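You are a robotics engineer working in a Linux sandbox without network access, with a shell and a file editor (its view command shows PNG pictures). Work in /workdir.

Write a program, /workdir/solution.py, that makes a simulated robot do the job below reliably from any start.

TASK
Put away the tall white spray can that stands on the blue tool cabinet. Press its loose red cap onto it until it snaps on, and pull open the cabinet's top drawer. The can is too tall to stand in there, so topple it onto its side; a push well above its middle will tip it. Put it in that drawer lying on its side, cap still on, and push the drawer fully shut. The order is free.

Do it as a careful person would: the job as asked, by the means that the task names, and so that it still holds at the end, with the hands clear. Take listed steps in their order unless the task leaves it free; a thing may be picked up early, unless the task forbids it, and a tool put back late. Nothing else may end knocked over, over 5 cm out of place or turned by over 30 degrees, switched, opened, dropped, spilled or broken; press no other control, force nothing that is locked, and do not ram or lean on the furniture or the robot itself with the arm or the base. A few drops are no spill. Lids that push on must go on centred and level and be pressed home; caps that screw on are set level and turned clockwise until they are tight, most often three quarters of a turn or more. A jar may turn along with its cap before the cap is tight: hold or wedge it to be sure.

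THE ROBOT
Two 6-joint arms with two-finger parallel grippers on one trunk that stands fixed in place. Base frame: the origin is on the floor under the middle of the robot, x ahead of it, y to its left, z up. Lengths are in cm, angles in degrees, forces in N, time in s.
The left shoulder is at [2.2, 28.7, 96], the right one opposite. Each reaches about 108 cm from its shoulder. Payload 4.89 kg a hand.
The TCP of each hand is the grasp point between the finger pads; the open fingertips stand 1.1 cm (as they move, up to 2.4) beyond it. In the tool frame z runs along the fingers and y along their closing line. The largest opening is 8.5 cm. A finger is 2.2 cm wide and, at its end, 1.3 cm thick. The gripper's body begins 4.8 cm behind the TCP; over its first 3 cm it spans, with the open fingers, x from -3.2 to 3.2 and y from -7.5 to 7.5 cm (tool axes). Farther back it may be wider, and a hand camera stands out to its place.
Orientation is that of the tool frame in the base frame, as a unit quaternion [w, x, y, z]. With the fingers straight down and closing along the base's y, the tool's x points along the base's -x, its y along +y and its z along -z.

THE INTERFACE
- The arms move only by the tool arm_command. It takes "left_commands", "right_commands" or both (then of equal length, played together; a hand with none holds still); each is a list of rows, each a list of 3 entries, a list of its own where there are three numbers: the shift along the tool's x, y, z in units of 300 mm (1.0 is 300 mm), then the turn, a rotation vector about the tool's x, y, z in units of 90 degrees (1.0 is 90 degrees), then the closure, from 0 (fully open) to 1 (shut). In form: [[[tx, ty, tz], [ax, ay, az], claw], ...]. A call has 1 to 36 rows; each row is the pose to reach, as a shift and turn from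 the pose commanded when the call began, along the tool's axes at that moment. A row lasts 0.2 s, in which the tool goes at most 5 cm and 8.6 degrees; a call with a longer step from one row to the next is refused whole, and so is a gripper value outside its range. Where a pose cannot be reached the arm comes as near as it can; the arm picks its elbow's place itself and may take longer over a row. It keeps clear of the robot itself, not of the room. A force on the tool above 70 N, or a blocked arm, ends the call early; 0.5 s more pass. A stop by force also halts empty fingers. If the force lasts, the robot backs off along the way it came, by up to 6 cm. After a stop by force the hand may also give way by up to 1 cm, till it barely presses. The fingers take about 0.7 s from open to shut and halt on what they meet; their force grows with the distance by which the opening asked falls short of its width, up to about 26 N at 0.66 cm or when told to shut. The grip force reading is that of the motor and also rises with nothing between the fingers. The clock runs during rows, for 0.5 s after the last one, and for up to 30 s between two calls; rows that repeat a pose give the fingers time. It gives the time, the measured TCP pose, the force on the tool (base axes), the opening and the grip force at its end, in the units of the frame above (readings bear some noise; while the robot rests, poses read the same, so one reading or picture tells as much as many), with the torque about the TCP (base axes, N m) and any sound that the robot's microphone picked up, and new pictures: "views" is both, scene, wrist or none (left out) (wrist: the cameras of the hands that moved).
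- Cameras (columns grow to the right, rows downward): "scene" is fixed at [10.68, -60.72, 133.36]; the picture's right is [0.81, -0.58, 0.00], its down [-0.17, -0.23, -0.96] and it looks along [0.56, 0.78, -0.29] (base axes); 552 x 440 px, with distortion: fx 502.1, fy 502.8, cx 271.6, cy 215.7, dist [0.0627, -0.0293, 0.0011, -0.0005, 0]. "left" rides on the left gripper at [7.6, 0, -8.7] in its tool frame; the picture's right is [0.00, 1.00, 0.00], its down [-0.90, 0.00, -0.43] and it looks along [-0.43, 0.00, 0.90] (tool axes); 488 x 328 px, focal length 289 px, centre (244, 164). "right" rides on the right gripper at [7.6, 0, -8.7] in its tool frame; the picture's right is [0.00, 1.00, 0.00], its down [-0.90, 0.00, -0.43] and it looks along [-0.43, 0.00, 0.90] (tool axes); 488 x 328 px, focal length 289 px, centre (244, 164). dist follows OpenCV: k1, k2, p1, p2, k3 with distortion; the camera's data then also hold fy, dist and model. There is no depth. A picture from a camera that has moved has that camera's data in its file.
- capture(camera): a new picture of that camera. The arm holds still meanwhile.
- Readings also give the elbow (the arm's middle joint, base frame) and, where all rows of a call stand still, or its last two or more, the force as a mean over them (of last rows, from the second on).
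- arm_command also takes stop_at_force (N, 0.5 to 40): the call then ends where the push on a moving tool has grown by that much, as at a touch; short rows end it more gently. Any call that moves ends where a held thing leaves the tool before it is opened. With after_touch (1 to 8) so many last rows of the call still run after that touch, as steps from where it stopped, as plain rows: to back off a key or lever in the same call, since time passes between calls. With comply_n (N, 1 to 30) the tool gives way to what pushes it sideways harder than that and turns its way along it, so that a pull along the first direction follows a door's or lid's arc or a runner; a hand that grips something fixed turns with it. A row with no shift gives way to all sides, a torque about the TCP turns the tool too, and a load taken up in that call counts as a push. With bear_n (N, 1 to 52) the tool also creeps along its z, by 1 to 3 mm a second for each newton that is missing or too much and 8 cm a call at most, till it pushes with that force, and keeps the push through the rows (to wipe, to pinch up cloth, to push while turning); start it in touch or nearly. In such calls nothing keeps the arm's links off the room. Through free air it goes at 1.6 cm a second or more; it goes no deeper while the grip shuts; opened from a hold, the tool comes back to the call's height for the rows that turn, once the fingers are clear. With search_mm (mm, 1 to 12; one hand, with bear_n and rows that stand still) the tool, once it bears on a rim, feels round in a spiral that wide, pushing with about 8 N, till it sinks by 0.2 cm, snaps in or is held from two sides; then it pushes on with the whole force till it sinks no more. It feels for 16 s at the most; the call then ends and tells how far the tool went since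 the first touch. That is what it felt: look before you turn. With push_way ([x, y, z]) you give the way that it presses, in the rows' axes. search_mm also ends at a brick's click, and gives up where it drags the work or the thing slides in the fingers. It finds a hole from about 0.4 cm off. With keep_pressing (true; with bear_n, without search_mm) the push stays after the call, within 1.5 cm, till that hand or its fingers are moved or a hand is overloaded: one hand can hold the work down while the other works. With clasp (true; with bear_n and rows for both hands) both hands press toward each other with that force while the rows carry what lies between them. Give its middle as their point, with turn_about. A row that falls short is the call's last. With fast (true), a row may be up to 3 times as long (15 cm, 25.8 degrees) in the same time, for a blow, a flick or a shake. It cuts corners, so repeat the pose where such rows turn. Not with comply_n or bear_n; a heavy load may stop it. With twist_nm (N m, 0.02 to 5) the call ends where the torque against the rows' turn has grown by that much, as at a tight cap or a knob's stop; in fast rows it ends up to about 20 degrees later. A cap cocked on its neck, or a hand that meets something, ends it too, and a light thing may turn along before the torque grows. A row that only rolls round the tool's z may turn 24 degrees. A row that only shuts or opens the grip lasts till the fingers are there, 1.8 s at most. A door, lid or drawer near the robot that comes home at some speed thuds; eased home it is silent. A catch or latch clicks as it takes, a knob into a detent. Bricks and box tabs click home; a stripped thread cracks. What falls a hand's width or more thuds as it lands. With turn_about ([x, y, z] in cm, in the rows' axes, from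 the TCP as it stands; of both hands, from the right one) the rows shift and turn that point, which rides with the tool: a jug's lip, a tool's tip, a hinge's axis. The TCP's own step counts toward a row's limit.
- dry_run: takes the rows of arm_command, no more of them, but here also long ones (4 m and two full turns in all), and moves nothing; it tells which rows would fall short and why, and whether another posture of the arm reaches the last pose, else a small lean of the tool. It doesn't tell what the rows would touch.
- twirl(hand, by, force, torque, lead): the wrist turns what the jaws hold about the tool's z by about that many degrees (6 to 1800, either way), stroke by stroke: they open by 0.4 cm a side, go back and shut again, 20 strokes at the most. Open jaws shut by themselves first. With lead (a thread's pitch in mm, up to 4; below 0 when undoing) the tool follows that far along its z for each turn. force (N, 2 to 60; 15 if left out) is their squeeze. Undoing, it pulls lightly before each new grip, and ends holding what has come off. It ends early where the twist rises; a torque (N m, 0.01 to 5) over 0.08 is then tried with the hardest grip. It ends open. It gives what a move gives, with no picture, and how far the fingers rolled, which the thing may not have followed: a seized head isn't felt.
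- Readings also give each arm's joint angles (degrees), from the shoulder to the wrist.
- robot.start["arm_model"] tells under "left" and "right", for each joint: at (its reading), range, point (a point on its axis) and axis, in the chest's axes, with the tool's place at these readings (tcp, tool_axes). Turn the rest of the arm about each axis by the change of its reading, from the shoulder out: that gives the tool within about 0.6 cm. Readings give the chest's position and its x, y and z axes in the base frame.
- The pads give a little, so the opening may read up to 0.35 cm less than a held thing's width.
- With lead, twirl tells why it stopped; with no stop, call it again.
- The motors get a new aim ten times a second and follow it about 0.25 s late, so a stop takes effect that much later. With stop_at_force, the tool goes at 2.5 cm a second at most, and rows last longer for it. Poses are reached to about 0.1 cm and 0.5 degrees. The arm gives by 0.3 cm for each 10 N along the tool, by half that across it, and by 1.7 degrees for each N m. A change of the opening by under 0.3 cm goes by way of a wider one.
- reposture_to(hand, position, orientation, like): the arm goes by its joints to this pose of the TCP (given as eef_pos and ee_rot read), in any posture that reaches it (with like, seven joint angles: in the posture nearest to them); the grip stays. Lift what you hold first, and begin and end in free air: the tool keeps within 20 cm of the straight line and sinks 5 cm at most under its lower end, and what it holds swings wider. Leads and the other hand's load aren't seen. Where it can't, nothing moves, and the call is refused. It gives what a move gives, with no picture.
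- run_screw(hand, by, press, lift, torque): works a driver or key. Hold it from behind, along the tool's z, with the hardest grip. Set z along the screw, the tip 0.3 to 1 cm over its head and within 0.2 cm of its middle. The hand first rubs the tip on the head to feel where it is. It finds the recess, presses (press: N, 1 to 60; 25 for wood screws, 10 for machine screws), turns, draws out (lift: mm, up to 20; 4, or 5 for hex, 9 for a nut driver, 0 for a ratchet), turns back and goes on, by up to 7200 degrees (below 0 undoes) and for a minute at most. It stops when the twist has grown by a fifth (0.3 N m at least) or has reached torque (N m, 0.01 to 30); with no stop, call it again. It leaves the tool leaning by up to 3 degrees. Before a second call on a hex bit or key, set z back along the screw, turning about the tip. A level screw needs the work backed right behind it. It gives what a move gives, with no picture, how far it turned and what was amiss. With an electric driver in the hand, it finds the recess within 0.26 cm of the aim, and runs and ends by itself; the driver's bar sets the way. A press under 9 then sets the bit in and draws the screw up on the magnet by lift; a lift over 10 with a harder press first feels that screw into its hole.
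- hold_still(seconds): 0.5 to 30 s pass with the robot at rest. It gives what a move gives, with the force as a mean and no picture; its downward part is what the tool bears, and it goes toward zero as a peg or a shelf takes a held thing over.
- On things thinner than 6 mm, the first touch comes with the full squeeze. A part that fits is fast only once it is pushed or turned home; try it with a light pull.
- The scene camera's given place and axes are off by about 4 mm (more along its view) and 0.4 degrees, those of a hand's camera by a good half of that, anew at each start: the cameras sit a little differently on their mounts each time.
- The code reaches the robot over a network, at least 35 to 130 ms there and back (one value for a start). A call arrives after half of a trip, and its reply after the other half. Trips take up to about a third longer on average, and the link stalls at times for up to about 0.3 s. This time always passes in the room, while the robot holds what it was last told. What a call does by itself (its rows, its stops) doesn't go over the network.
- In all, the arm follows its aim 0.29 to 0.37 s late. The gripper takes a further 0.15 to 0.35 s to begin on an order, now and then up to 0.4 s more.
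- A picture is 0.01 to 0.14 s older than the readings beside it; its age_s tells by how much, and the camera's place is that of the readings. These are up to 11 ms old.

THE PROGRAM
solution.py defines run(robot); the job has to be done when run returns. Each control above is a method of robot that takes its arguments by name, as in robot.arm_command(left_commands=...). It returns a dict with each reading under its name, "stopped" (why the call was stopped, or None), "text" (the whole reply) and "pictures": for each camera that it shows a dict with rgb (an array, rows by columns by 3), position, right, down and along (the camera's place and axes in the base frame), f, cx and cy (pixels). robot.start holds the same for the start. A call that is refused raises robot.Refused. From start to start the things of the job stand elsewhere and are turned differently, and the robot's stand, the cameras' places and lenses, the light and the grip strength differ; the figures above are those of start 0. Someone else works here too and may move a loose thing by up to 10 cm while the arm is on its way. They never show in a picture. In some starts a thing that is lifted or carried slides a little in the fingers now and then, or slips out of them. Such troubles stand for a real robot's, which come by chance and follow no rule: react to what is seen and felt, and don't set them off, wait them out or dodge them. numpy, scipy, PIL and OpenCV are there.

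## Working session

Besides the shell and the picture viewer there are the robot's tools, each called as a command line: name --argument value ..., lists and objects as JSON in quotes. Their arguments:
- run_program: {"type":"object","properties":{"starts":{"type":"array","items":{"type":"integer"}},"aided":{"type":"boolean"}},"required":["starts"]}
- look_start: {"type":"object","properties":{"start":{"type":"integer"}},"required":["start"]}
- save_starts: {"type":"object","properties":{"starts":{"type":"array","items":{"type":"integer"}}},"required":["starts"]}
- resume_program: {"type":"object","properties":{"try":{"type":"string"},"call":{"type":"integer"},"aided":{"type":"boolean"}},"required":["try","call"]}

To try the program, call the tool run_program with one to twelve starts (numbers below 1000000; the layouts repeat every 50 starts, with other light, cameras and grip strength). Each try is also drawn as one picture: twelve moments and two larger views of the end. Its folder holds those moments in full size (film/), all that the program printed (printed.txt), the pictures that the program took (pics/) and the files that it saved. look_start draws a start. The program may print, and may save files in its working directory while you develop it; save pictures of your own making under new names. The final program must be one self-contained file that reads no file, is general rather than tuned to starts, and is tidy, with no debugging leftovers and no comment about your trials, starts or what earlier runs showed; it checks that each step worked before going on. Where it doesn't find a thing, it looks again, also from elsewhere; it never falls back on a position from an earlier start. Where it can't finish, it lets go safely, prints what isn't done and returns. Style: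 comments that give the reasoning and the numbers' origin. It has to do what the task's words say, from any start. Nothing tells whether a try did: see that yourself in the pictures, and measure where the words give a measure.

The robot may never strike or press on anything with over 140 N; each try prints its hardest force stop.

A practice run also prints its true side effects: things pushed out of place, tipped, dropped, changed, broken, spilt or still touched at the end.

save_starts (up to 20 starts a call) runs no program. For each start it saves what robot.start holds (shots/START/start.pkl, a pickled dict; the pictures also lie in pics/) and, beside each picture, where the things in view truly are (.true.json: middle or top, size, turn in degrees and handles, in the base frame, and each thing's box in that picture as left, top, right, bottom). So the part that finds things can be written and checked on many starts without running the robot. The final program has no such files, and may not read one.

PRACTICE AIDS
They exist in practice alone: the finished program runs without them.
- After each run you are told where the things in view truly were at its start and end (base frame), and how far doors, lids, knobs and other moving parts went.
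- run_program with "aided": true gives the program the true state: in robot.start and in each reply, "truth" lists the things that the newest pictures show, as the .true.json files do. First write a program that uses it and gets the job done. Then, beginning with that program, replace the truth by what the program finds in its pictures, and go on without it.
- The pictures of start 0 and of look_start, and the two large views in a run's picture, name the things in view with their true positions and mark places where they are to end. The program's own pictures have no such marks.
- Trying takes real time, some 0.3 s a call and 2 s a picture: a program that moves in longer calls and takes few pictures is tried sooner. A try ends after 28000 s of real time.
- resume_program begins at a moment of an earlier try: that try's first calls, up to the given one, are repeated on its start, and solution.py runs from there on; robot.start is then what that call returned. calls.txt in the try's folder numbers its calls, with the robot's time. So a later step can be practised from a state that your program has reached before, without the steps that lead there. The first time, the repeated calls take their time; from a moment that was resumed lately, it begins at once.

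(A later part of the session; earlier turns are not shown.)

```bash
cd /workdir && cat src/p3_arm.py src/p4_plan.py
```

```text
# ---------------------------------------------------------------------------- the arms

# Link lengths, from the joints' points in robot.start["arm_model"].
UPPER_ARM, FOREARM, WRIST_SIDE, WRIST_LINK, HAND_LENGTH = 42.5, 39.2, 13.4, 10.0, 24.2
# The joints' ranges less about 6 degrees; the elbow also keeps off the stretched-out pose.
JOINT_LOW = np.array([-164, -89, 16, -60, -164, -169])
JOINT_HIGH = np.array([164, 106, 158, 267, 164, 169])
OPEN = 8.5
# 0.7 cm under the things' width gives the full squeeze. Fingers told to shut altogether
# would wedge a can that has slipped against its support, and that pops its cap off.
GRIP = 2 * RADIUS - 0.7
CAMERA = np.array([7.6, 0.0, -8.7])     # in the tool frame; it looks 25 degrees past the fingers
ARM_BALLS = 16          # the first so many balls of an arm's model are its links, not its hand


def hand_balls(opening):
    """Balls (x, y, z, radius) in the tool frame that cover the gripper and its camera."""
    tip, inner = tip_reach(opening), opening / 2
    finger = [(0, inner + 0.65, tip - 1.0, 1.25), (0, inner + 0.65, tip - 2.7, 1.3),
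              (0, inner + 1.2, tip - 4.8, 1.9), (0, 3.2 + inner / 2.5, -6.5, 2.7),
              (0, 3.8, -9.5, 2.9)]
    body = [(0, 0, -8.5, 3.7), (0, 0, -12.5, 4.3), (0, 0, -17.5, 4.4),
            (8.2, 0, -9.8, 2.4), (5.0, 0, -11.0, 2.0), (-4.6, 0, -10.0, 2.8)]
    return np.array(finger + [(x, -y, z, r) for x, y, z, r in finger] + body, float)


class Arm:
    """One arm: its geometry, its readings and the calls that move it."""

    def __init__(self, robot, hand, sounds):
        self.robot, self.hand = robot, hand
        self.sounds = sounds        # all that the robot has heard, in order
        self.mirror = np.array([1.0, 1.0 if hand == "left" else -1.0, 1.0])
        self.base = (np.array(robot.start["arm_model"][hand]["point"][0])
                     + robot.start["chest position"])
        self.reading = robot.start
        self.aim = self.pose        # the pose commanded last, from which the rows count
        self.width = OPEN           # the opening commanded last
        self.load = None            # the Thing in the fingers, in the tool frame
        self.source = None          # the pose at which that was picked up
        self.home = None            # joints at which the arm waits and looks

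    # Geometry. The formulas are those of the left arm; the right is its mirror image.

    def solve(self, tcp, tool, flipped=False):
        """The six joint angles for poses (any leading shape), and which are within range."""
        ahead = tool[..., 2] * self.mirror
        wrist = (tcp - self.base) * self.mirror - HAND_LENGTH * ahead
        spread = np.maximum(np.hypot(wrist[..., 0], wrist[..., 1]), WRIST_SIDE)
        swing = np.degrees(np.arctan2(wrist[..., 1], wrist[..., 0]) + np.arcsin(WRIST_SIDE / spread))
        radial, outward = heading(swing), heading(swing + 90)
        sign = -1 if flipped else 1
        bend = sign * np.arccos(np.clip(-(ahead * outward).sum(axis=-1), -1, 1))
        link = sign * unit(np.cross(ahead, outward))
        end = wrist - WRIST_LINK * link
        out, up = (end * radial).sum(axis=-1), end[..., 2]
        cosine = np.clip((out ** 2 + up ** 2 - UPPER_ARM ** 2 - FOREARM ** 2)
                         / (2 * UPPER_ARM * FOREARM), -1, 1)
        elbow = np.arccos(cosine)
        lift = np.arctan2(out, up) - np.arctan2(FOREARM * np.sin(elbow), UPPER_ARM + FOREARM * cosine)
        pitch = lift + elbow - np.arctan2(-link[..., 2], (link * radial).sum(axis=-1))
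        across = tool[..., 0] * self.mirror
        roll = np.arctan2((np.cross(link, across) * ahead).sum(axis=-1), -(link * across).sum(axis=-1))
        joints = np.degrees(np.stack([-np.radians(swing), lift, elbow, pitch, bend, roll], axis=-1))
        joints[..., 3] = (joints[..., 3] + 76) % 360 - 76
        # The wrist is singular where its bend is 0.
        usable = ((joints > JOINT_LOW) & (joints < JOINT_HIGH)).all(axis=-1) & (abs(joints[..., 4]) > 25)
        return joints, usable

    def chain(self, joints):
        """For rows of joint angles: TCPs, tool axes and the centres of the links' balls."""
        _, lift, elbow, pitch, bend, roll = np.radians(joints).T[..., None]
        radial, outward = heading(-joints[:, 0]), heading(90 - joints[:, 0])
        knee = UPPER_ARM * (np.sin(lift) * radial + np.cos(lift) * UP)
        end = knee + FOREARM * (np.sin(lift + elbow) * radial + np.cos(lift + elbow) * UP)
        link = np.cos(lift + elbow - pitch) * radial - np.sin(lift + elbow - pitch) * UP
        ahead = np.sin(bend) * np.cross(outward, link) - np.cos(bend) * outward
        across = (np.sin(roll) * np.cross(ahead, link) - np.cos(roll) * link) * self.mirror
        side = -WRIST_SIDE * outward
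        wrist = end + side + WRIST_LINK * link
        centres = ([0 * knee] + [side + k * knee for k in (0, 0.25, 0.5, 0.75, 1)]
                   + [knee + k * (end - knee) for k in (0, 0.2, 0.4, 0.6, 0.8, 1)]
                   + [end + side / 2, end + side - 2 * link, wrist - 2 * ahead, wrist + 2 * ahead])
        tcp = (wrist + HAND_LENGTH * ahead) * self.mirror + self.base
        ahead = ahead * self.mirror
        tool = np.stack([across, np.cross(ahead, across), ahead], axis=-1)
        return tcp, tool, np.stack(centres, axis=1) * self.mirror + self.base

    def balls(self, joints, opening, load=None):
        """Centres and radii of balls that cover the arm, its hand and what that holds."""
        tcp, tool, centres = self.chain(joints)
        radii = [8.0, 7.5, 6.5, 6.5, 6.5, 7.0, 7.0, 5.5, 5.0, 5.0, 5.0, 6.0, 5.0, 5.5, 5.5, 5.0]
        hand = hand_balls(opening)
        if load is not None:
            # Balls 0.5 cm wider than the thing reach nearly to the edges of its ends.
            heights = np.linspace(2.3, load.shape.length - 2.3, int(load.shape.length // 3))
            hand = np.vstack([hand] + [[*load.at(h), RADIUS + 0.5] for h in heights])
        riding = tcp[:, None] + np.einsum("nij,kj->nki", tool, hand[:, :3])
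        return np.concatenate([centres, riding], axis=1), np.r_[radii, hand[:, 3]]

    # Readings.

    def call(self, control, **arguments):
        reply = getattr(self.robot, control)(**arguments)
        for line in reply["text"].splitlines():
            if line.startswith("heard:"):
                self.sounds += line[6:].replace(",", " ").split()
        return reply

    @property
    def pose(self):
        w, x, y, z = self.reading[self.hand + "_ee_rot"]
        return (np.array(self.reading[self.hand + "_eef_pos"], float),
                Rotation.from_quat([x, y, z, w]).as_matrix())

    @property
    def flipped(self):
        return self.reading[self.hand + "_joint angles"][5] < 0

    @property
    def joints(self):
        return self.solve(*self.aim, self.flipped)[0]

    @property
    def opening(self):
        return self.reading[self.hand + "_opening"]

    def held(self):
        """The load in the base frame."""
        tcp, tool = self.pose
        return Thing(self.load.shape, tcp + tool @ self.load.foot, tool @ self.load.axis)

    def note_load(self, thing):
        tcp, tool = self.pose
        self.load = Thing(thing.shape, (thing.foot - tcp) @ tool, thing.axis @ tool)

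    def look(self):
        picture = self.call("capture", camera=self.hand)["pictures"][self.hand]
        return View(picture, *self.pose, self.opening)

    def weigh(self):
        """The mean downward force on the tool."""
        self.reading = self.call("hold_still", seconds=1.5)
        return -self.reading[self.hand + "_contact_force"][2]

    # Motion.

    def move(self, poses, step=4.5, touch=None):
        """Go straight from pose to pose, `step` cm a row.

        With `touch` the move ends where the push has grown by that force, and the result
        tells whether it did. Any other early end is a Setback.
        """
        rows, (tcp, tool) = [], self.aim
        for next_tcp, next_tool in poses:
            spin = Rotation.from_matrix(tool.T @ next_tool).as_rotvec()
            count = max(1, math.ceil(max(np.linalg.norm(next_tcp - tcp) / step,
                                         np.degrees(np.linalg.norm(spin)) / 8.3)))
            rows += [(tcp + k * (next_tcp - tcp), tool @ Rotation.from_rotvec(k * spin).as_matrix())
                     for k in np.arange(1, count + 1) / count]
            tcp, tool = next_tcp, next_tool
        for first in range(0, len(rows), 36):
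            if self.send(rows[first:first + 36], touch):
                return True
        return False

    def commands(self, rows):
        tcp, tool = self.aim
        commands, last = [], np.zeros(3)
        for place, axes in rows:
            spin = Rotation.from_matrix(tool.T @ axes).as_rotvec(degrees=True)
            # Past half a turn the vector has to grow on, not jump to the short way round.
            last = min(spin, spin - 360 * unit(spin), key=lambda s: np.linalg.norm(s - last))
            commands.append([((place - tcp) @ tool / 30).tolist(), (last / 90).tolist(),
                             1 - self.width / OPEN])
        return {self.hand + "_commands": commands}

    def can_follow(self, rows):
        """Ask the robot, which knows its own body better than the balls do."""
        sample = rows[::-1][::math.ceil(len(rows) / 36)][::-1]
        return "fall short" not in self.call("dry_run", **self.commands(sample))["text"]

    def send(self, rows, touch):
        options = {"stop_at_force": touch} if touch else {}
        self.reading = self.call("arm_command", **self.commands(rows), **options)
        stopped = self.reading["stopped"]
        miss = np.linalg.norm(self.pose[0] - rows[-1][0])
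        twist = np.degrees(Rotation.from_matrix(self.pose[1].T @ rows[-1][1]).magnitude())
        # After a stop the commanded pose is where the tool got to. In free air, counting on
        # from the reading also takes out whatever small errors have gathered.
        free = np.linalg.norm(self.reading[self.hand + "_contact_force"]) < 6
        astray = (free and (miss > 0.4 or twist > 1.2)) or miss > 2.0 or twist > 5
        self.aim = self.pose if stopped or astray else rows[-1]
        if self.load is not None and self.opening < GRIP + 0.2:
            self.load = None
            raise Setback("the load has slipped out of the fingers")
        if stopped and not (touch and "as much as was asked" in stopped):
            raise Setback(f"the {self.hand} arm stopped: {stopped}")
        if not stopped and (miss > 2.0 or twist > 5):
            raise Setback(f"the {self.hand} arm fell short of its pose")
        return bool(stopped)

    def shift(self, vector, step=4.5, touch=None):
        return self.move([(self.aim[0] + vector, self.aim[1])], step, touch)

    def jaws(self, width):
        self.width = width
        self.move([self.aim])

    def reposture(self, joints):
        """Go by the joints, which alone can take the wrist through its singular pose."""
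        tcp, tool, _ = self.chain(joints[None])
        x, y, z, w = Rotation.from_matrix(tool[0]).as_quat().tolist()
        self.reading = self.call("reposture_to", hand=self.hand, position=tcp[0].tolist(),
                                 orientation=[w, x, y, z], like=np.insert(joints, 2, 0.0).tolist())
        self.aim = self.pose
        if self.reading["stopped"] or np.abs(self.joints - joints).max() > 10:
            raise Setback(f"the {self.hand} arm did not reach its other posture")


# ---------------------------------------------------------------------------- planning

ENOUGH = 0.8            # the least clearance that is accepted: twice the cameras' error
AMPLE = 4.0             # more clearance than this earns nothing
STAND_OFF = 9.0         # the hand looks from this far behind a grip, its tips clear of the thing
FAR = 500.0


def furniture(cabinet):
    """The cabinet as boxes (u from, u to, v from, v to, z from, z to)."""
    half, back, face = MAT_HALF + RIM_WIDTH, MAT_DEPTH + RIM_WIDTH, FRONT_U - cabinet.drawn
    return np.array([
        (FRONT_U, back, -half, half, 0, MAT_Z),
        (FRONT_U, 0, -half, half, 0, RIM_Z), (MAT_DEPTH, back, -half, half, 0, RIM_Z),
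        (0, back, -half, -MAT_HALF, 0, RIM_Z), (0, back, MAT_HALF, half, 0, RIM_Z),
        (LIP_U, 0, -half, half, 0, DRAWER_Z - 1.8),                     # the lower handles
        (LIP_U - cabinet.drawn, face, -half, half, LIP_Z - LIP_HEIGHT / 2, DRAWER_TOP),
        (face, face + 2.0, -half, half, DRAWER_Z - 1.6, DRAWER_TOP),    # the drawer's front
        (face, 0, -half, half, DRAWER_Z - 1.6, DRAWER_Z),
        (face, 0, -half, -DRAWER_HALF, DRAWER_Z, DRAWER_TOP),
        (face, 0, DRAWER_HALF, half, DRAWER_Z, DRAWER_TOP)])


# The arms keep near the cabinet: a wall stands behind it, another 48 cm to its left and a
# shelf 35 cm to its right. These boxes, in the cabinet's frame, leave 2 cm or more to spare.
SURROUNDINGS = np.array([(47, FAR, -FAR, FAR, 0, FAR), (-FAR, FAR, 78, FAR, 0, FAR),
                         (-3, FAR, -FAR, -67, 0, FAR)])
# The robot's trunk, in the base frame: the platform on which the arms stand, and its mast.
TRUNK = np.array([(-15, 16, -62, 62, 0, 80), (-14, -5, -3, 3, 0, FAR)])


def drawer_middle(cabinet):
    """Where a lying can is midway between the drawer's front panel and the cabinet's face."""
    return cabinet.place(FRONT_U + 1.0 - cabinet.drawn / 2, 0, DRAWER_Z + RADIUS)


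def lift_of(thing):
    """How high a thing is carried.

    A standing thing that slides in the fingers lands on its foot if it is carried low. A
    lying can must drop free instead: dragged against the rim, it would lose its cap.
    """
    return 2.5 if thing.upright else 5.0


def boxes_gap(points, boxes):
    points = points[..., None, :]
    return box_gap(np.maximum(boxes[:, ::2] - points, points - boxes[:, 1::2])).min(axis=-1)


def balls_gap(centres, radii, other_centres, other_radii):
    spans = np.linalg.norm(centres[:, :, None] - other_centres[:, None], axis=-1)
    return (spans - radii[:, None] - other_radii).min(axis=(1, 2))


@dataclass
class Carry:
    """A way to move a thing: the tool's poses where it takes it and where it leaves it."""
    score: float
    arm: Arm
    pick: tuple
    place: tuple
    rise: float         # from this high over the place the hand comes straight down


class Planner:
    """What is known of the scene, and the search for poses and paths that keep clear of it."""

    def __init__(self, arms):
        self.arms = arms
        self.cabinet = None
        self.things = []

    def swapped(self, thing, other):
        """A planner for the scene as it would be with the other in the thing's stead."""
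        plan = copy(self)
        plan.things = [other if t is thing else t for t in self.things]
        return plan

    def clearance(self, arm, joints, opening, ignore=(), load=None, cabinet=None):
        """For rows of joint angles: the room between the arm and everything else."""
        centres, radii = arm.balls(joints, opening, load)
        other = next(a for a in self.arms if a is not arm)
        other_centres, other_radii = other.balls(other.joints[None], OPEN)
        hand = slice(ARM_BALLS, None)
        # The balls overstate the robot's own parts, hence the allowance for those.
        gaps = [balls_gap(centres[:, 3:], radii[3:], other_centres, other_radii) + 1.0,
                balls_gap(centres[:, hand], radii[hand], centres[:, :11], radii[:11]) + 2.5,
                (boxes_gap(centres[:, 6:], TRUNK) - radii[6:]).min(axis=1) + 1.0]
        cabinet = cabinet or self.cabinet
        if cabinet:
            local = cabinet.local(centres[:, 3:])
            # The furniture stays put and is known to 0.3 cm, so room to it counts double.
            gaps.append(2 * (boxes_gap(local, furniture(cabinet)) - radii[3:]).min(axis=1))
            gaps.append((boxes_gap(local, SURROUNDINGS) - radii[3:]).min(axis=1))
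        gaps += [(thing.distance(centres[:, 8:]) - radii[8:]).min(axis=1)
                 for thing in self.things if thing not in ignore]
        return np.min(gaps, axis=0)

    def rate(self, arm, stages, opening, ignore=(), load=None, flipped=False, cabinet=None):
        """Score candidates, given as stages of (TCPs, tools); -inf where one is unusable."""
        solved = [arm.solve(tcps, tools, flipped) for tcps, tools in stages]
        joints = np.array([j for j, _ in solved])
        usable = np.all([ok for _, ok in solved], axis=0)
        usable &= np.ptp(joints, axis=0).max(axis=1) < 120      # no joint passes its end
        room = np.where(usable, AMPLE, -np.inf)
        for stage in joints:
            left = room >= ENOUGH
            if left.any():
                gaps = self.clearance(arm, stage[left], opening, ignore, load, cabinet)
                room[left] = np.minimum(room[left], gaps)
        stretch = np.maximum(35 - joints[..., 2].min(axis=0), 0) / 20
        return np.where(room >= ENOUGH, room - stretch - abs(joints[0, :, 5]) / 400, -np.inf)

    def free_ground(self, points, ignore):
        """From points on the mat or the drawer's floor to its edge or the nearest other thing."""
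        u, v, z = np.moveaxis(self.cabinet.local(points), -1, 0)
        gaps = list(np.where(z > DRAWER_TOP, [u, MAT_DEPTH - u, MAT_HALF - abs(v)],
                             [FRONT_U - u, u - FRONT_U - 2 + self.cabinet.drawn, DRAWER_HALF - abs(v)]))
        gaps += [thing.distance(points + 2 * UP) for thing in self.things if thing not in ignore]
        return np.min(gaps, axis=0)

    def rate_grips(self, arm, thing, grips):
        """Score grips, each a (TCP, tool, cost), with the way in and the first lift."""
        tcps, tools, costs = (np.array(column) for column in zip(*grips))
        backs = [(tcps - k * STAND_OFF * tools[..., 2], tools) for k in (0, 0.5, 1)]
        lifted = (tcps + lift_of(thing) * UP, tools)
        return self.rate(arm, [*backs, lifted], OPEN, [thing]) - costs

    def best_grip(self, thing, grips, arms):
        """The score, arm and pose of the best of the grips."""
        best = (-np.inf, None, None)
        for arm in arms:
            scores = self.rate_grips(arm, thing, grips)
            if scores.max() > best[0]:
                best = (scores.max(), arm, grips[scores.argmax()][:2])
        return best

    def carry(self, thing, grips, goals, costs, ignore=(), rise=3.0, pitched=False):
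        """The best Carry of the thing to one of the goals, or None.

        A goal is the thing as it shall rest; the hand comes down on it from `rise` above.
        With `pitched` the hand also turns by a right angle about its closing line, from
        slanting one way to slanting the other.
        """
        if not goals:
            return None
        turns = np.arange(-180.0, 180, 15)
        spins = np.array([turn(UP, angle) for angle in turns])
        middles = np.repeat([goal.middle for goal in goals], len(turns), axis=0)
        wanted = np.repeat([goal.axis for goal in goals], len(turns), axis=0)
        costs = np.repeat(costs, len(turns)) + np.tile(abs(turns), len(goals)) / 300
        best = None
        for arm in self.arms:
            picks, tried = self.rate_grips(arm, thing, grips), set()
            for g in np.argsort(-picks):
                if picks[g] == -np.inf or (best and picks[g] <= best.score):
                    break
                tcp, tool, grip_cost = grips[g]
                # Grips that differ only by their yaw leave the same places open.
                kind = tuple(np.round(np.r_[tool[2], thing.axis @ tool], 2))
                if kind in tried:
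                    continue
                tried.add(kind)
                pitch = turn(tool[:, 1], -math.copysign(90, tool[2, 0])) if pitched else np.eye(3)
                motions = np.tile(spins @ pitch, (len(goals), 1, 1))
                ends = middles + motions @ (tcp - thing.middle)
                axes = motions @ tool
                load = Thing(thing.shape, (thing.foot - tcp) @ tool, thing.axis @ tool)
                away = [(ends - k * STAND_OFF * axes[..., 2], axes) for k in (0, 0.5, 1)]
                places = np.minimum(
                    self.rate(arm, away, OPEN, [thing, *ignore]),
                    self.rate(arm, [(ends + k * UP, axes) for k in (2.5, rise)], 2 * RADIUS,
                              [thing, *ignore], load))
                # Turns 15 degrees apart leave the axis up to 0.13 off; more than that costs.
                askew = np.linalg.norm(motions @ thing.axis - wanted, axis=1)
                places -= costs + 5 * np.maximum(askew - 0.13, 0)
                p = places.argmax()
                score = min(picks[g], places[p] - grip_cost)
                if score > (best.score if best else -np.inf):
                    best = Carry(score, arm, (tcp, tool), (ends[p], axes[p]), rise)
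        return best

    def push(self, can):
        """The best way to topple the can: (score, arm, way, tool).

        The can needs a free lane to fall in and a place where it can be picked up again.
        """
        yaws = np.arange(-180.0, 180, 10)
        ways = heading(yaws)
        # It turns about its far edge, so its top lands a radius and a length away. The
        # lane widens by 8 degrees a side for a crooked fall.
        lengths = np.linspace(5.0, CAN_HEIGHT + 1.0, 6)
        lanes = self.free_ground(can.foot + lengths[:, None, None] * ways, [can])
        lanes = (lanes - RADIUS - 0.14 * lengths[:, None]).min(axis=0)
        yaws, ways, lanes = yaws[lanes > 0.5], ways[lanes > 0.5], lanes[lanes > 0.5]
        best = (-np.inf, None, None, None)
        if len(yaws) == 0:
            return best
        # The foot skids back a little, which leaves the grip 9 cm along the lane.
        grips = can.foot + 9.0 * ways + (RADIUS - 0.3) * UP
        regrip = np.full(len(yaws), -np.inf)
        for arm, about, tilt in product(self.arms, (0, 180), (0, 15, -15)):
            tools = np.array([tool_axes(yaw + about, tilt) for yaw in yaws])
            stages = [(grips - k * STAND_OFF * tools[..., 2], tools) for k in (0, 1)]
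            regrip = np.maximum(regrip, self.rate(arm, stages, OPEN, [can]) - abs(tilt) / 30)
        for arm, (about, tilt) in product(self.arms, ((0, 0), (0, 15), (0, 30), (180, 0), (180, -15))):
            tools = np.array([tool_axes(yaw + about, tilt) for yaw in yaws])
            above, start, end = push_poses(can.foot, ways, tools)
            stages = [(p, tools) for p in (start, (start + end) / 2, end, end + 3 * UP)]
            scores = np.minimum(self.rate(arm, stages, PUSH_WIDTH, [can]),
                                self.rate(arm, [(above, tools)], OPEN, [can]))
            scores = np.min([scores, regrip, lanes], axis=0) - abs(tilt) / 100 - about / 600
            k = scores.argmax()
            if scores[k] > best[0]:
                best = (scores[k], arm, ways[k], tools[k])
        return best

    def viewpoint(self, arms, target, wanted):
        """An arm and its pose for a look at the target, about the wanted angle off plumb."""
        yaw = self.cabinet.yaw
        choices = list(product(range(-60, 61, 20), (8, 18, 28, 38, 48), (46, 40, 34)))
        tools = np.array([tool_axes(yaw + about, slant - 20) for about, slant, _ in choices])
        eyes = np.array([target - distance * tool_axes(yaw + about, slant)[:, 2]
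                         for about, slant, distance in choices])
        tcps = eyes - tools @ CAMERA
        costs = np.array([abs(about) / 40 + abs(slant - wanted) / 15 - distance / 10
                          for about, slant, distance in choices])
        # The fingers stay above the can's height, wherever that may stand.
        costs[tcps[:, 2] < MAT_Z + CAN_HEIGHT + 4] = np.inf
        for arm in arms:
            scores = self.rate(arm, [(tcps, tools)], OPEN) - costs
            if scores.max() > -np.inf:
                return arm, (tcps[scores.argmax()], tools[scores.argmax()])
        return None, None

    def at_height(self, arm, joints, height):
        """Joints for the same tool axes at the height, nearer the base if out of reach."""
        (tcp,), (tool,), _ = arm.chain(joints[None])
        inward = unit((arm.base - tcp) * [1, 1, 0])
        spots = tcp + np.array([0, 3, 6, 10, 15])[:, None] * inward + (height - tcp[2]) * UP
        found, usable = arm.solve(spots, np.tile(tool, (5, 1, 1)), joints[4] < 0)
        usable &= abs(found - joints).max(axis=1) < 120
        return found[usable.argmax()] if usable.any() else joints

    def sidesteps(self, arm, joints, spacing):
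        """Joints for the same tool axes 5 cm aside, in directions so many degrees apart."""
        (tcp,), (tool,), _ = arm.chain(joints[None])
        ways = heading(np.arange(0.0, 360, spacing))
        steps, usable = arm.solve(tcp + 5 * ways, np.tile(tool, (len(ways), 1, 1)), joints[4] < 0)
        return steps[usable & (abs(steps - joints).max(axis=1) < 60)]

    def exits(self, arm, joints, opening):
        """The joints themselves and, in a tight place, those of a step to its roomiest side."""
        steps = self.sidesteps(arm, joints, 20)
        if len(steps) == 0 or self.clearance(arm, joints[None], opening, load=arm.load) > AMPLE / 2:
            return [joints]
        room = sum(self.clearance(arm, joints + k * (steps - joints), opening, load=arm.load)
                   for k in (0.3, 0.6, 1))
        return [joints, steps[room.argmax()]]

    def routes(self, arm, start, goal, opening):
        """Direct, bowed to a side, or up, across and down; a load may go part of the way low."""
        for out, into in product(self.exits(arm, start, opening), self.exits(arm, goal, opening)):
            yield [start, out, into, goal]
            if arm.load is not None:
                for via in self.sidesteps(arm, (out + into) / 2, 90):
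                    yield [start, out, via, into, goal]
            heights = arm.chain(np.array([out, into]))[0][:, 2]
            shares = (0,) if arm.load is None else (0, 0.4, 0.65)
            for share, extra in product(shares, (0, 2, 5, 9, 14, 20, 28)):
                low = self.at_height(arm, out + share * (into - out), heights[0])
                up, down = (self.at_height(arm, j, heights.max() + extra) for j in (low, into))
                middles = [[up, down], [up], [down]]
                if arm.home is not None and arm.load is None and not arm.flipped:
                    middles.append([up, arm.home, down])
                for middle in middles:
                    yield [start, out, low, *middle, into, goal]

    def detours(self, arm, start, goal):
        """Routes through random postures, for when an elbow has to get round something."""
        height = arm.chain(np.array([start, goal]))[0][:, 2].max() + 5
        up, down = (self.at_height(arm, joints, height) for joints in (start, goal))
        for offset in np.random.default_rng(0).normal(size=(120, 6)) * [15, 10, 10, 10, 8, 0]:
            via = np.clip((up + down) / 2 + offset, JOINT_LOW, JOINT_HIGH)
            yield [start, via, goal]
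            yield [start, up, via, down, goal]

    def path(self, arm, goal):
        """Rows of poses from where the arm is to the goal's joints, clear of the scene.

        An empty hand keeps well away from everything, since things may have been moved. A
        load stays low, where a slip does the least harm.
        """
        start, loaded = arm.joints, arm.load is not None
        wanted, opening = (2.5, 2 * RADIUS) if loaded else (2 * AMPLE, arm.width)
        ends = self.clearance(arm, np.array([start, goal]), opening, load=arm.load)
        least = min(ENOUGH, ends.min() - 0.3)
        for routes in (self.routes(arm, start, goal, opening), self.detours(arm, start, goal)):
            clear = {}
            for route in routes:
                joints = spaced(arm, route)
                room = self.clearance(arm, joints, opening, load=arm.load)
                if room.min() >= least:
                    fall = np.maximum(arm.chain(joints)[0][:, 2] - MAT_Z - 5, 0) if loaded else 0
                    cost = (2 * np.maximum(wanted - room, 0) ** 2 + 0.25 * fall + 1).sum()
                    clear[round(cost, 2)] = joints
            for cost in sorted(clear)[:8]:
                rows = list(zip(*arm.chain(clear[cost])[:2]))
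                if arm.can_follow(rows):
                    return rows
        raise Setback(f"no clear path for the {arm.hand} arm")


def spaced(arm, route):
    """Joints along a route, at most 4.4 cm and 8 degrees apart: a row may be 5 and 8.6."""
    rows, fine = [], np.linspace(0, 1, 25)
    for start, end in zip(route, route[1:]):
        if abs(end - start).max() < 0.1:
            continue
        tcps, tools, _ = arm.chain(start + fine[:, None] * (end - start))
        cosines = (np.einsum("nij,nij->n", tools[1:], tools[:-1]) - 1) / 2
        turns = np.degrees(np.arccos(np.clip(cosines, -1, 1)))
        shifts = np.linalg.norm(np.diff(tcps, axis=0), axis=1)
        effort = np.r_[0, np.cumsum(np.maximum(shifts / 4.4, turns / 8))]
        marks = np.linspace(0, effort[-1], math.ceil(effort[-1]) + 1)[1:]
        rows += list(start + np.interp(marks, effort, fine)[:, None] * (end - start))
    return np.array(rows or [route[-1]])


# The can is pushed with the fingers a little apart: their two edges cradle it like a V and
# keep it from veering. They touch it 6 cm above its middle, where it tips and does not slide.
PUSH_WIDTH = 2.5
PUSH_HEIGHT = 14.8


def push_poses(foot, way, tool):
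    """The TCP for the last look, at the start of the push and at its end."""
    front = tip_reach(PUSH_WIDTH) * tool[..., 2] + 1.1 * way       # 1.1: half a finger's width
    contact = foot + PUSH_HEIGHT * UP - (RADIUS - 0.25) * way - front
    start = contact - 2.0 * way
    # At that height the can reaches its tipping lean after 6.5 cm.
    return start + 6.0 * UP, start, contact + 8.5 * way
```

```bash
cd /workdir && sed -n 1,350p src/p5_job.py
```

```text
# ---------------------------------------------------------------------------- the job

YAWS = np.arange(-180, 180, 15)
TILTS = (0, 15, 25, 35, 42)
HANDLE_WIDTH = 5.5      # opening on the way to the handle: 1.5 cm to spare above and below
LEAST_DRAWN = 21.0      # the open hand is 15 cm wide and the drawer's front 2 cm thick
HOVER = NOZZLE - SEAT + 1.5     # so far over its seat the cap clears the nozzle by 1.5 cm


def upright_grips(thing):
    """Grips on a standing thing. A slight tilt is best: the camera then sees beneath it.

    The cap is held so that it reaches below the fingertips; the can as deep as the palm
    allows, which begins 4.8 cm behind the TCP.
    """
    tcp = thing.spot + {CAP: 3.0, BARE: NOZZLE - 4.2, CAPPED: CAN_HEIGHT - 2.2}[thing.shape] * UP
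    return [(tcp, tool_axes(yaw, tilt), abs(tilt - 15) / 50) for yaw, tilt in product(YAWS, TILTS)]


def lying_grips(thing, centre=None):
    """Grips across a lying thing, at its balance point; a lean is only for reach or room."""
    tcp = (thing.balance if centre is None else centre) - 0.6 * UP     # the tips 1 cm over the mat
    return [(tcp, turn(thing.axis, lean) @ tool_axes(yaw_of(thing.axis) + about, tilt),
             (abs(tilt) + 2 * abs(lean)) / 40)
            for about, tilt, lean in product((0, 180), (0, 10, -10, 20, -20), (0, 12, -12))]


def slanting_grips(thing):
    """Grips from which a quarter turn of the hand brings the thing's top upward."""
    slants = (45, 35, 55, 25)
    if thing.lying:
        tools = [tool_axes(yaw_of(thing.axis) + about, sign * slant)
                 for (about, sign), slant in product(((180, 1), (0, -1)), slants)]
    else:
        tools = [tool_axes(yaw, sign * slant) for yaw, sign, slant in product(YAWS, (1, -1), slants)]
    # A little short of the cap's middle, the fingertips clear the mat before and after.
    centre = thing.middle if thing.shape is CAP else thing.at(NOZZLE - 5.0)
    return [(centre - 0.6 * tool[:, 2], tool, abs(tool[2, 2] + 0.7)) for tool in tools]


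def plumb_looks(thing):
    """Poses, listed like grips, that put the camera 22 cm over the thing; a slant costs."""
    looks = []
    for yaw, slant in product(YAWS, (0, 10, 20, 30)):
        eye, tool = thing.middle - 22 * tool_axes(yaw, slant)[:, 2], tool_axes(yaw, slant - 25)
        looks.append((eye - tool @ CAMERA, tool, slant / 8))
    return looks


def lowest_edge(tool):
    """From the TCP to the lowest edge of the shut fingertips, which are 2.2 cm wide."""
    return tip_reach(0) * tool[..., 2] + 1.1 * ramp(-tool[..., 2:, 0], 0, 0.1) * tool[..., 0]


class Job:
    def __init__(self, robot):
        self.robot = robot
        self.sounds = []
        self.arms = [Arm(robot, hand, self.sounds) for hand in HANDS]
        self.plan = Planner(self.arms)
        self.can = self.cap = None
        self.cap_top = UP       # the way that the cap points, as the hand felt it or left it
        self.glimpses = []      # close views that did not show what was expected
        self.stowed = self.shut = False

    @property
    def cabinet(self):
        return self.plan.cabinet

    @property
    def snapped(self):
        """The cap snaps as it goes on and pops as it comes off."""
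        return [sound for sound in self.sounds if sound in ("snap", "pop")][-1:] == ["snap"]

    # Getting about.

    def travel(self, arm, pose):
        joints, usable = arm.solve(*pose, arm.flipped)
        if not usable:
            raise Setback(f"a pose is out of the {arm.hand} arm's reach")
        # A load may slide down in the fingers and drag, so it is carried slowly and by feel.
        touch = None if arm.load is None else 6
        met = arm.move(self.plan.path(arm, joints), touch=touch)
        if not met and np.linalg.norm(arm.pose[0] - pose[0]) > 0.4:
            met = arm.move([pose], touch=touch)
        if met:
            arm.source = None
            arm.jaws(GRIP)      # the stop has halted the fingers, which may be empty by now
            raise Setback("the load has met something on its way")

    def go_home(self, arm):
        if arm.flipped:
            self.flip_wrist(arm, arm.home)
        arm.width = OPEN
        if abs(arm.joints - arm.home).max() > 2:
            arm.move(self.plan.path(arm, arm.home))

    def flip_wrist(self, arm, goal):
        """Change between the usual wrist posture and the flipped one, on the way to the goal.

        A level hand at the handle needs the flipped one: in the usual one the forearm would
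        dip onto the robot's platform. The change is made high up in front of the cabinet.
        """
        options = []
        for x, y, z, yaw, roll in product((30, 38), (8, 16), (122, 130), (0, 25), (90, -90)):
            spot = np.array([x, y, z]) * arm.mirror
            level, usable = arm.solve(spot, tool_axes(-yaw * arm.mirror[1], 90) @ turn(UP, roll), True)
            flipped_end = arm.joints if arm.flipped else goal
            if usable and level[5] * flipped_end[5] > 0:
                sweep = np.linspace(arm.home, level, 20)
                room = min(self.plan.clearance(arm, sweep, OPEN).min(), 3 * AMPLE)
                options.append((room - abs(level - flipped_end).max() / 50, room, level))
        for _, room, level in sorted(options, key=lambda option: -option[0])[:5]:
            if room < ENOUGH:
                continue
            try:
                if arm.flipped:
                    arm.move(self.plan.path(arm, level))
                arm.reposture(arm.home if arm.flipped else level)
                return
            except self.robot.Refused:
                continue
        raise Setback(f"the {arm.hand} wrist cannot change its posture")

    # Looking.

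    def locate_cabinet(self):
        """Look ahead with both hands, from above the height of anything on the cabinet."""
        views = []
        for yaw, tilt in ((0, 14), (0, 0), (25, 20), (-25, 20)):
            for arm in self.arms:
                self.travel(arm, (np.array([46.0, 16.0, 136.0]) * arm.mirror, tool_axes(yaw, tilt)))
            views += [arm.look() for arm in self.arms]
            self.plan.cabinet = find_cabinet(views)
            if self.cabinet:
                break
        else:
            raise Setback("the cabinet was not found")
        self.recognise(views, [])
        # Each arm waits as far to its side as the room allows, looking at the mat.
        for arm in self.arms:
            spots = np.array([(38, y, 137.0) for y in (30, 26, 22, 18)]) * arm.mirror
            centre = self.cabinet.place(MAT_DEPTH / 2, 6 * arm.mirror[1], MAT_Z)
            tools = np.array([tool_axes(yaw_of(centre - spot), 22) for spot in spots])
            joints, _ = arm.solve(spots, tools)
            room = self.plan.clearance(arm, joints, OPEN)
            arm.home = joints[np.minimum(room, AMPLE).argmax()]

    def recognise(self, on_top, into_drawer):
        """Find the can, the cap if it is loose, the dish and the bottle; tell if all is plain."""
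        known = {thing.shape: thing for thing in self.plan.things}
        mat = mat_spots(self.cabinet, 1.3)
        places = [(on_top, mat), (into_drawer, drawer_spots(self.cabinet, 1.3))]

        def best(finder, hiders, *more):
            thing = max((finder([view.past(hiders) for view in views], spots, *more)
                         for views, spots in places if views), key=lambda fit: fit.score)
            return thing if thing.score > SURE else None

        dish, bottle = find_bystander(on_top, DISH, mat, known.get(DISH)), known.get(BOTTLE)
        # The bottle hides what is behind it, while the red of the can or the cap could pass
        # for the bottle's screw cap. So the two searches take turns until they agree.
        for _ in range(2):
            can = best(find_can, [bottle], list(filter(None, (dish, bottle))))
            capped = can is not None and can.shape is CAPPED
            cap = None if capped else best(find_cap, [bottle, can])
            before = bottle
            bottle = find_bystander([view.past([can, cap], FAR) for view in on_top], BOTTLE, mat, before)
            if bottle is before or (before and np.linalg.norm(bottle.foot - before.foot) < 2):
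                break
        self.can, self.cap = can, cap
        self.plan.things = list(filter(None, (can, cap, dish, bottle)))
        return len(self.plan.things) == (3 if capped else 4) and can.score > PLAIN

    def survey(self):
        """Look over the mat from both homes, and from other places if something is in doubt."""
        for arm in self.arms:
            self.go_home(arm)
        on_top, into_drawer = [arm.look() for arm in self.arms] + self.glimpses, []
        self.glimpses = []
        if self.recognise(on_top, into_drawer):
            return
        cabinet = self.cabinet
        for v, arm in ((-12, self.arms[0]), (12, self.arms[1])):
            targets = [(on_top, cabinet.place(MAT_DEPTH / 2, v, MAT_Z), 0)]
            if cabinet.drawn > 5:
                # First straight down; then at a slant, which sees under the cabinet's top.
                targets.insert(0, (into_drawer, drawer_middle(cabinet), 50 * len(into_drawer)))
            for views, target, slant in targets:
                _, pose = self.plan.viewpoint([arm], target, slant)
                if pose is not None:
                    self.travel(arm, pose)
                    views.append(arm.look())
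                    self.go_home(arm)
                    if self.recognise(on_top, into_drawer):
                        return

    def look_at(self, arm, thing):
        """A view in which the taller things near the thing hide what is behind them."""
        return arm.look().past(t for t in self.plan.things if t is not thing and t.shape is not DISH)

    def inspect_cap(self):
        """Look at the cap from straight above: only there is it plain whether it lies."""
        cap = self.cap
        _, arm, pose = self.plan.best_grip(cap, plumb_looks(cap), self.arms)
        if pose is not None:
            self.travel(arm, pose)
            found = find_cap([self.look_at(arm, cap)], cap.spot[None])
            self.go_home(arm)
            if found.score > SURE:
                cap = found
        index = self.plan.things.index(self.cap)
        self.cap = self.plan.things[index] = cap if cap.axis @ self.cap_top >= 0 else cap.reversed()

    def check_drawer(self, arm):
        """Look down on the drawer, with this arm if it can, and measure how far it is out."""
        viewer, pose = self.plan.viewpoint([arm, *self.arms], drawer_middle(self.cabinet), 0)
        if pose is None:
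            raise Setback("there is no place from which to look into the drawer")
        if viewer is not arm:
            self.go_home(arm)
        viewer.width = OPEN
        self.travel(viewer, pose)
        view = viewer.look()
        drawn = measure_drawer(view, self.cabinet)
        if drawn is not None and abs(drawn - self.cabinet.drawn) > 1.0:
            self.cabinet.drawn = max(drawn, 0.0)
        return view

    def look_again(self, arm, thing):
        """Refit the thing from close by; someone may have moved it meanwhile."""
        view = self.look_at(arm, thing)
        found = find_again(view, thing)
        if found is None:
            self.glimpses = [view]
            raise Setback("a thing is not as it was seen")
        return found

    # Handling.

    def aim_at(self, arm, thing, pose):
        """Go before the planned grip and correct it by a last look: the thing, the pose."""
        tcp, tool = pose
        self.travel(arm, (tcp - STAND_OFF * tool[:, 2], tool))
        found = self.look_again(arm, thing)
        spin = turn(UP, yaw_of(found.axis) - yaw_of(thing.axis)) if thing.lying else np.eye(3)
        return found, (found.middle + spin @ (tcp - thing.middle), spin @ tool)

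    def grip(self, arm, pose):
        tcp, tool = pose
        arm.move([(tcp - STAND_OFF * tool[:, 2], tool)])
        if arm.width != OPEN:
            arm.jaws(OPEN)
        if arm.move([pose], 1.0, touch=6):
            raise Setback("the fingers met something on the way to their grip")
        arm.jaws(GRIP)
        if abs(arm.opening - 2 * RADIUS) > 0.4:
            raise Setback(f"the grip is {arm.opening:.1f} cm wide, not {2 * RADIUS:.1f}")

    def feel_top(self, arm, cap, tool):
        """Tell whether the shut fingertips meet a top in the middle of the standing cap."""
        tcp = cap.at(CAP_HEIGHT) - lowest_edge(tool)
        arm.jaws(0.0)
        arm.move([(tcp + 1.5 * UP, tool)], 2.0)
        closed = arm.move([(tcp - 1.5 * UP, tool)], 0.3, touch=3)
        arm.move([(tcp + 3 * UP, tool)], 2.0)
        return closed

    def pick(self, arm, thing, pose):
        """Take the thing and lift it a little."""
        found, pose = self.aim_at(arm, thing, pose)
        if thing.shape is CAP and thing.upright and not self.feel_top(arm, found, pose[1]):
            self.cap_top = -UP
            raise Setback("the cap stands upside down")
        self.grip(arm, pose)
        # The closing jaws have centred the thing between them.
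        tcp, tool = arm.pose
        found.foot = found.foot - tool[:, 1] * ((found.middle - tcp) @ tool[:, 1])
        arm.note_load(found)
        arm.source = arm.aim
        self.plan.things.remove(thing)
        if thing.shape is CAP:
            self.cap_top = UP       # should it drop, it counts as upright until it is felt
        arm.shift(lift_of(found) * UP, 1.5)

    def set_down(self, arm, pose, rise=3.0):
        """Bring the load over the pose, lower it till it touches, let go and back out."""
        tcp, tool = pose
        self.travel(arm, (tcp + rise * UP, tool))
        if not (arm.move([(tcp + 2 * UP, tool)], 1.0, touch=4) or arm.shift(-4 * UP, 0.3, touch=4)):
            raise Setback("nothing took the load where it was to be set down")
        self.plan.things.append(arm.held())
        if arm.load.shape is CAP:
            self.cap_top = arm.held().axis
        self.release(arm)

    def release(self, arm):
        arm.load = None
        arm.jaws(OPEN)
        arm.shift(-STAND_OFF * arm.aim[1][:, 2], 2.5)

    def carry(self, thing, carry):
        self.pick(carry.arm, thing, carry.pick)
        self.set_down(carry.arm, carry.place, carry.rise)

    def roomy_spots(self, thing):
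        """Eight scattered places on the mat, with costs: roomy, near an arm and near by."""
        spots = mat_spots(self.cabinet, 2.0, 7.0)
        room = np.minimum(self.plan.free_ground(spots, [thing]), 13)
        reach = np.min([np.linalg.norm(spots - arm.base, axis=1) for arm in self.arms], axis=0)
        costs = ((13 - room) / 4 + np.maximum(reach - 68, 0) / 8
                 + np.linalg.norm(spots - thing.spot, axis=1) / 30)
        best = []
        for i in np.argsort(costs):
            if len(best) < 8 and all(np.linalg.norm(spots[i] - spots[k]) > 6 for k in best):
                best.append(i)
        return spots[best], costs[best] - costs.min()

    def move_over(self, thing, spots, costs):
        """Put a standing thing on one of the spots."""
        carry = self.plan.carry(thing, upright_grips(thing), list(map(thing.moved_to, spots)), costs)
        if carry is None:
            raise Setback("there is no way to move a thing to a better place")
        self.carry(thing, carry)
        print(f"The {thing.shape.name} is moved to a place with more room.")

    def make_room(self, rate, score):
        """Move the can to a near spot that beats the score, if there is one, and tell.

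        `rate` scores the next step from a Planner and a can.
        """
        can, better = self.can, []
        spots = mat_spots(self.cabinet, 4.0, 6.0)
        spots = spots[self.plan.free_ground(spots, [can]) > RADIUS + 2.5]
        spans = np.linalg.norm(spots - can.foot, axis=1)
        for i in np.argsort(spans):
            moved = can.moved_to(spots[i])
            gain = rate(self.plan.swapped(can, moved), moved)
            if gain > max(score + 1.0, 0.5):
                better.append((spans[i] / 40 + AMPLE - gain, i))
            if sum(cost < 2.0 for cost, _ in better) >= 3:
                break
        if better:
            costs, picked = zip(*sorted(better)[:4])
            self.move_over(can, spots[list(picked)], costs)
        return bool(better)

    def handy_poses(self, thing):
```

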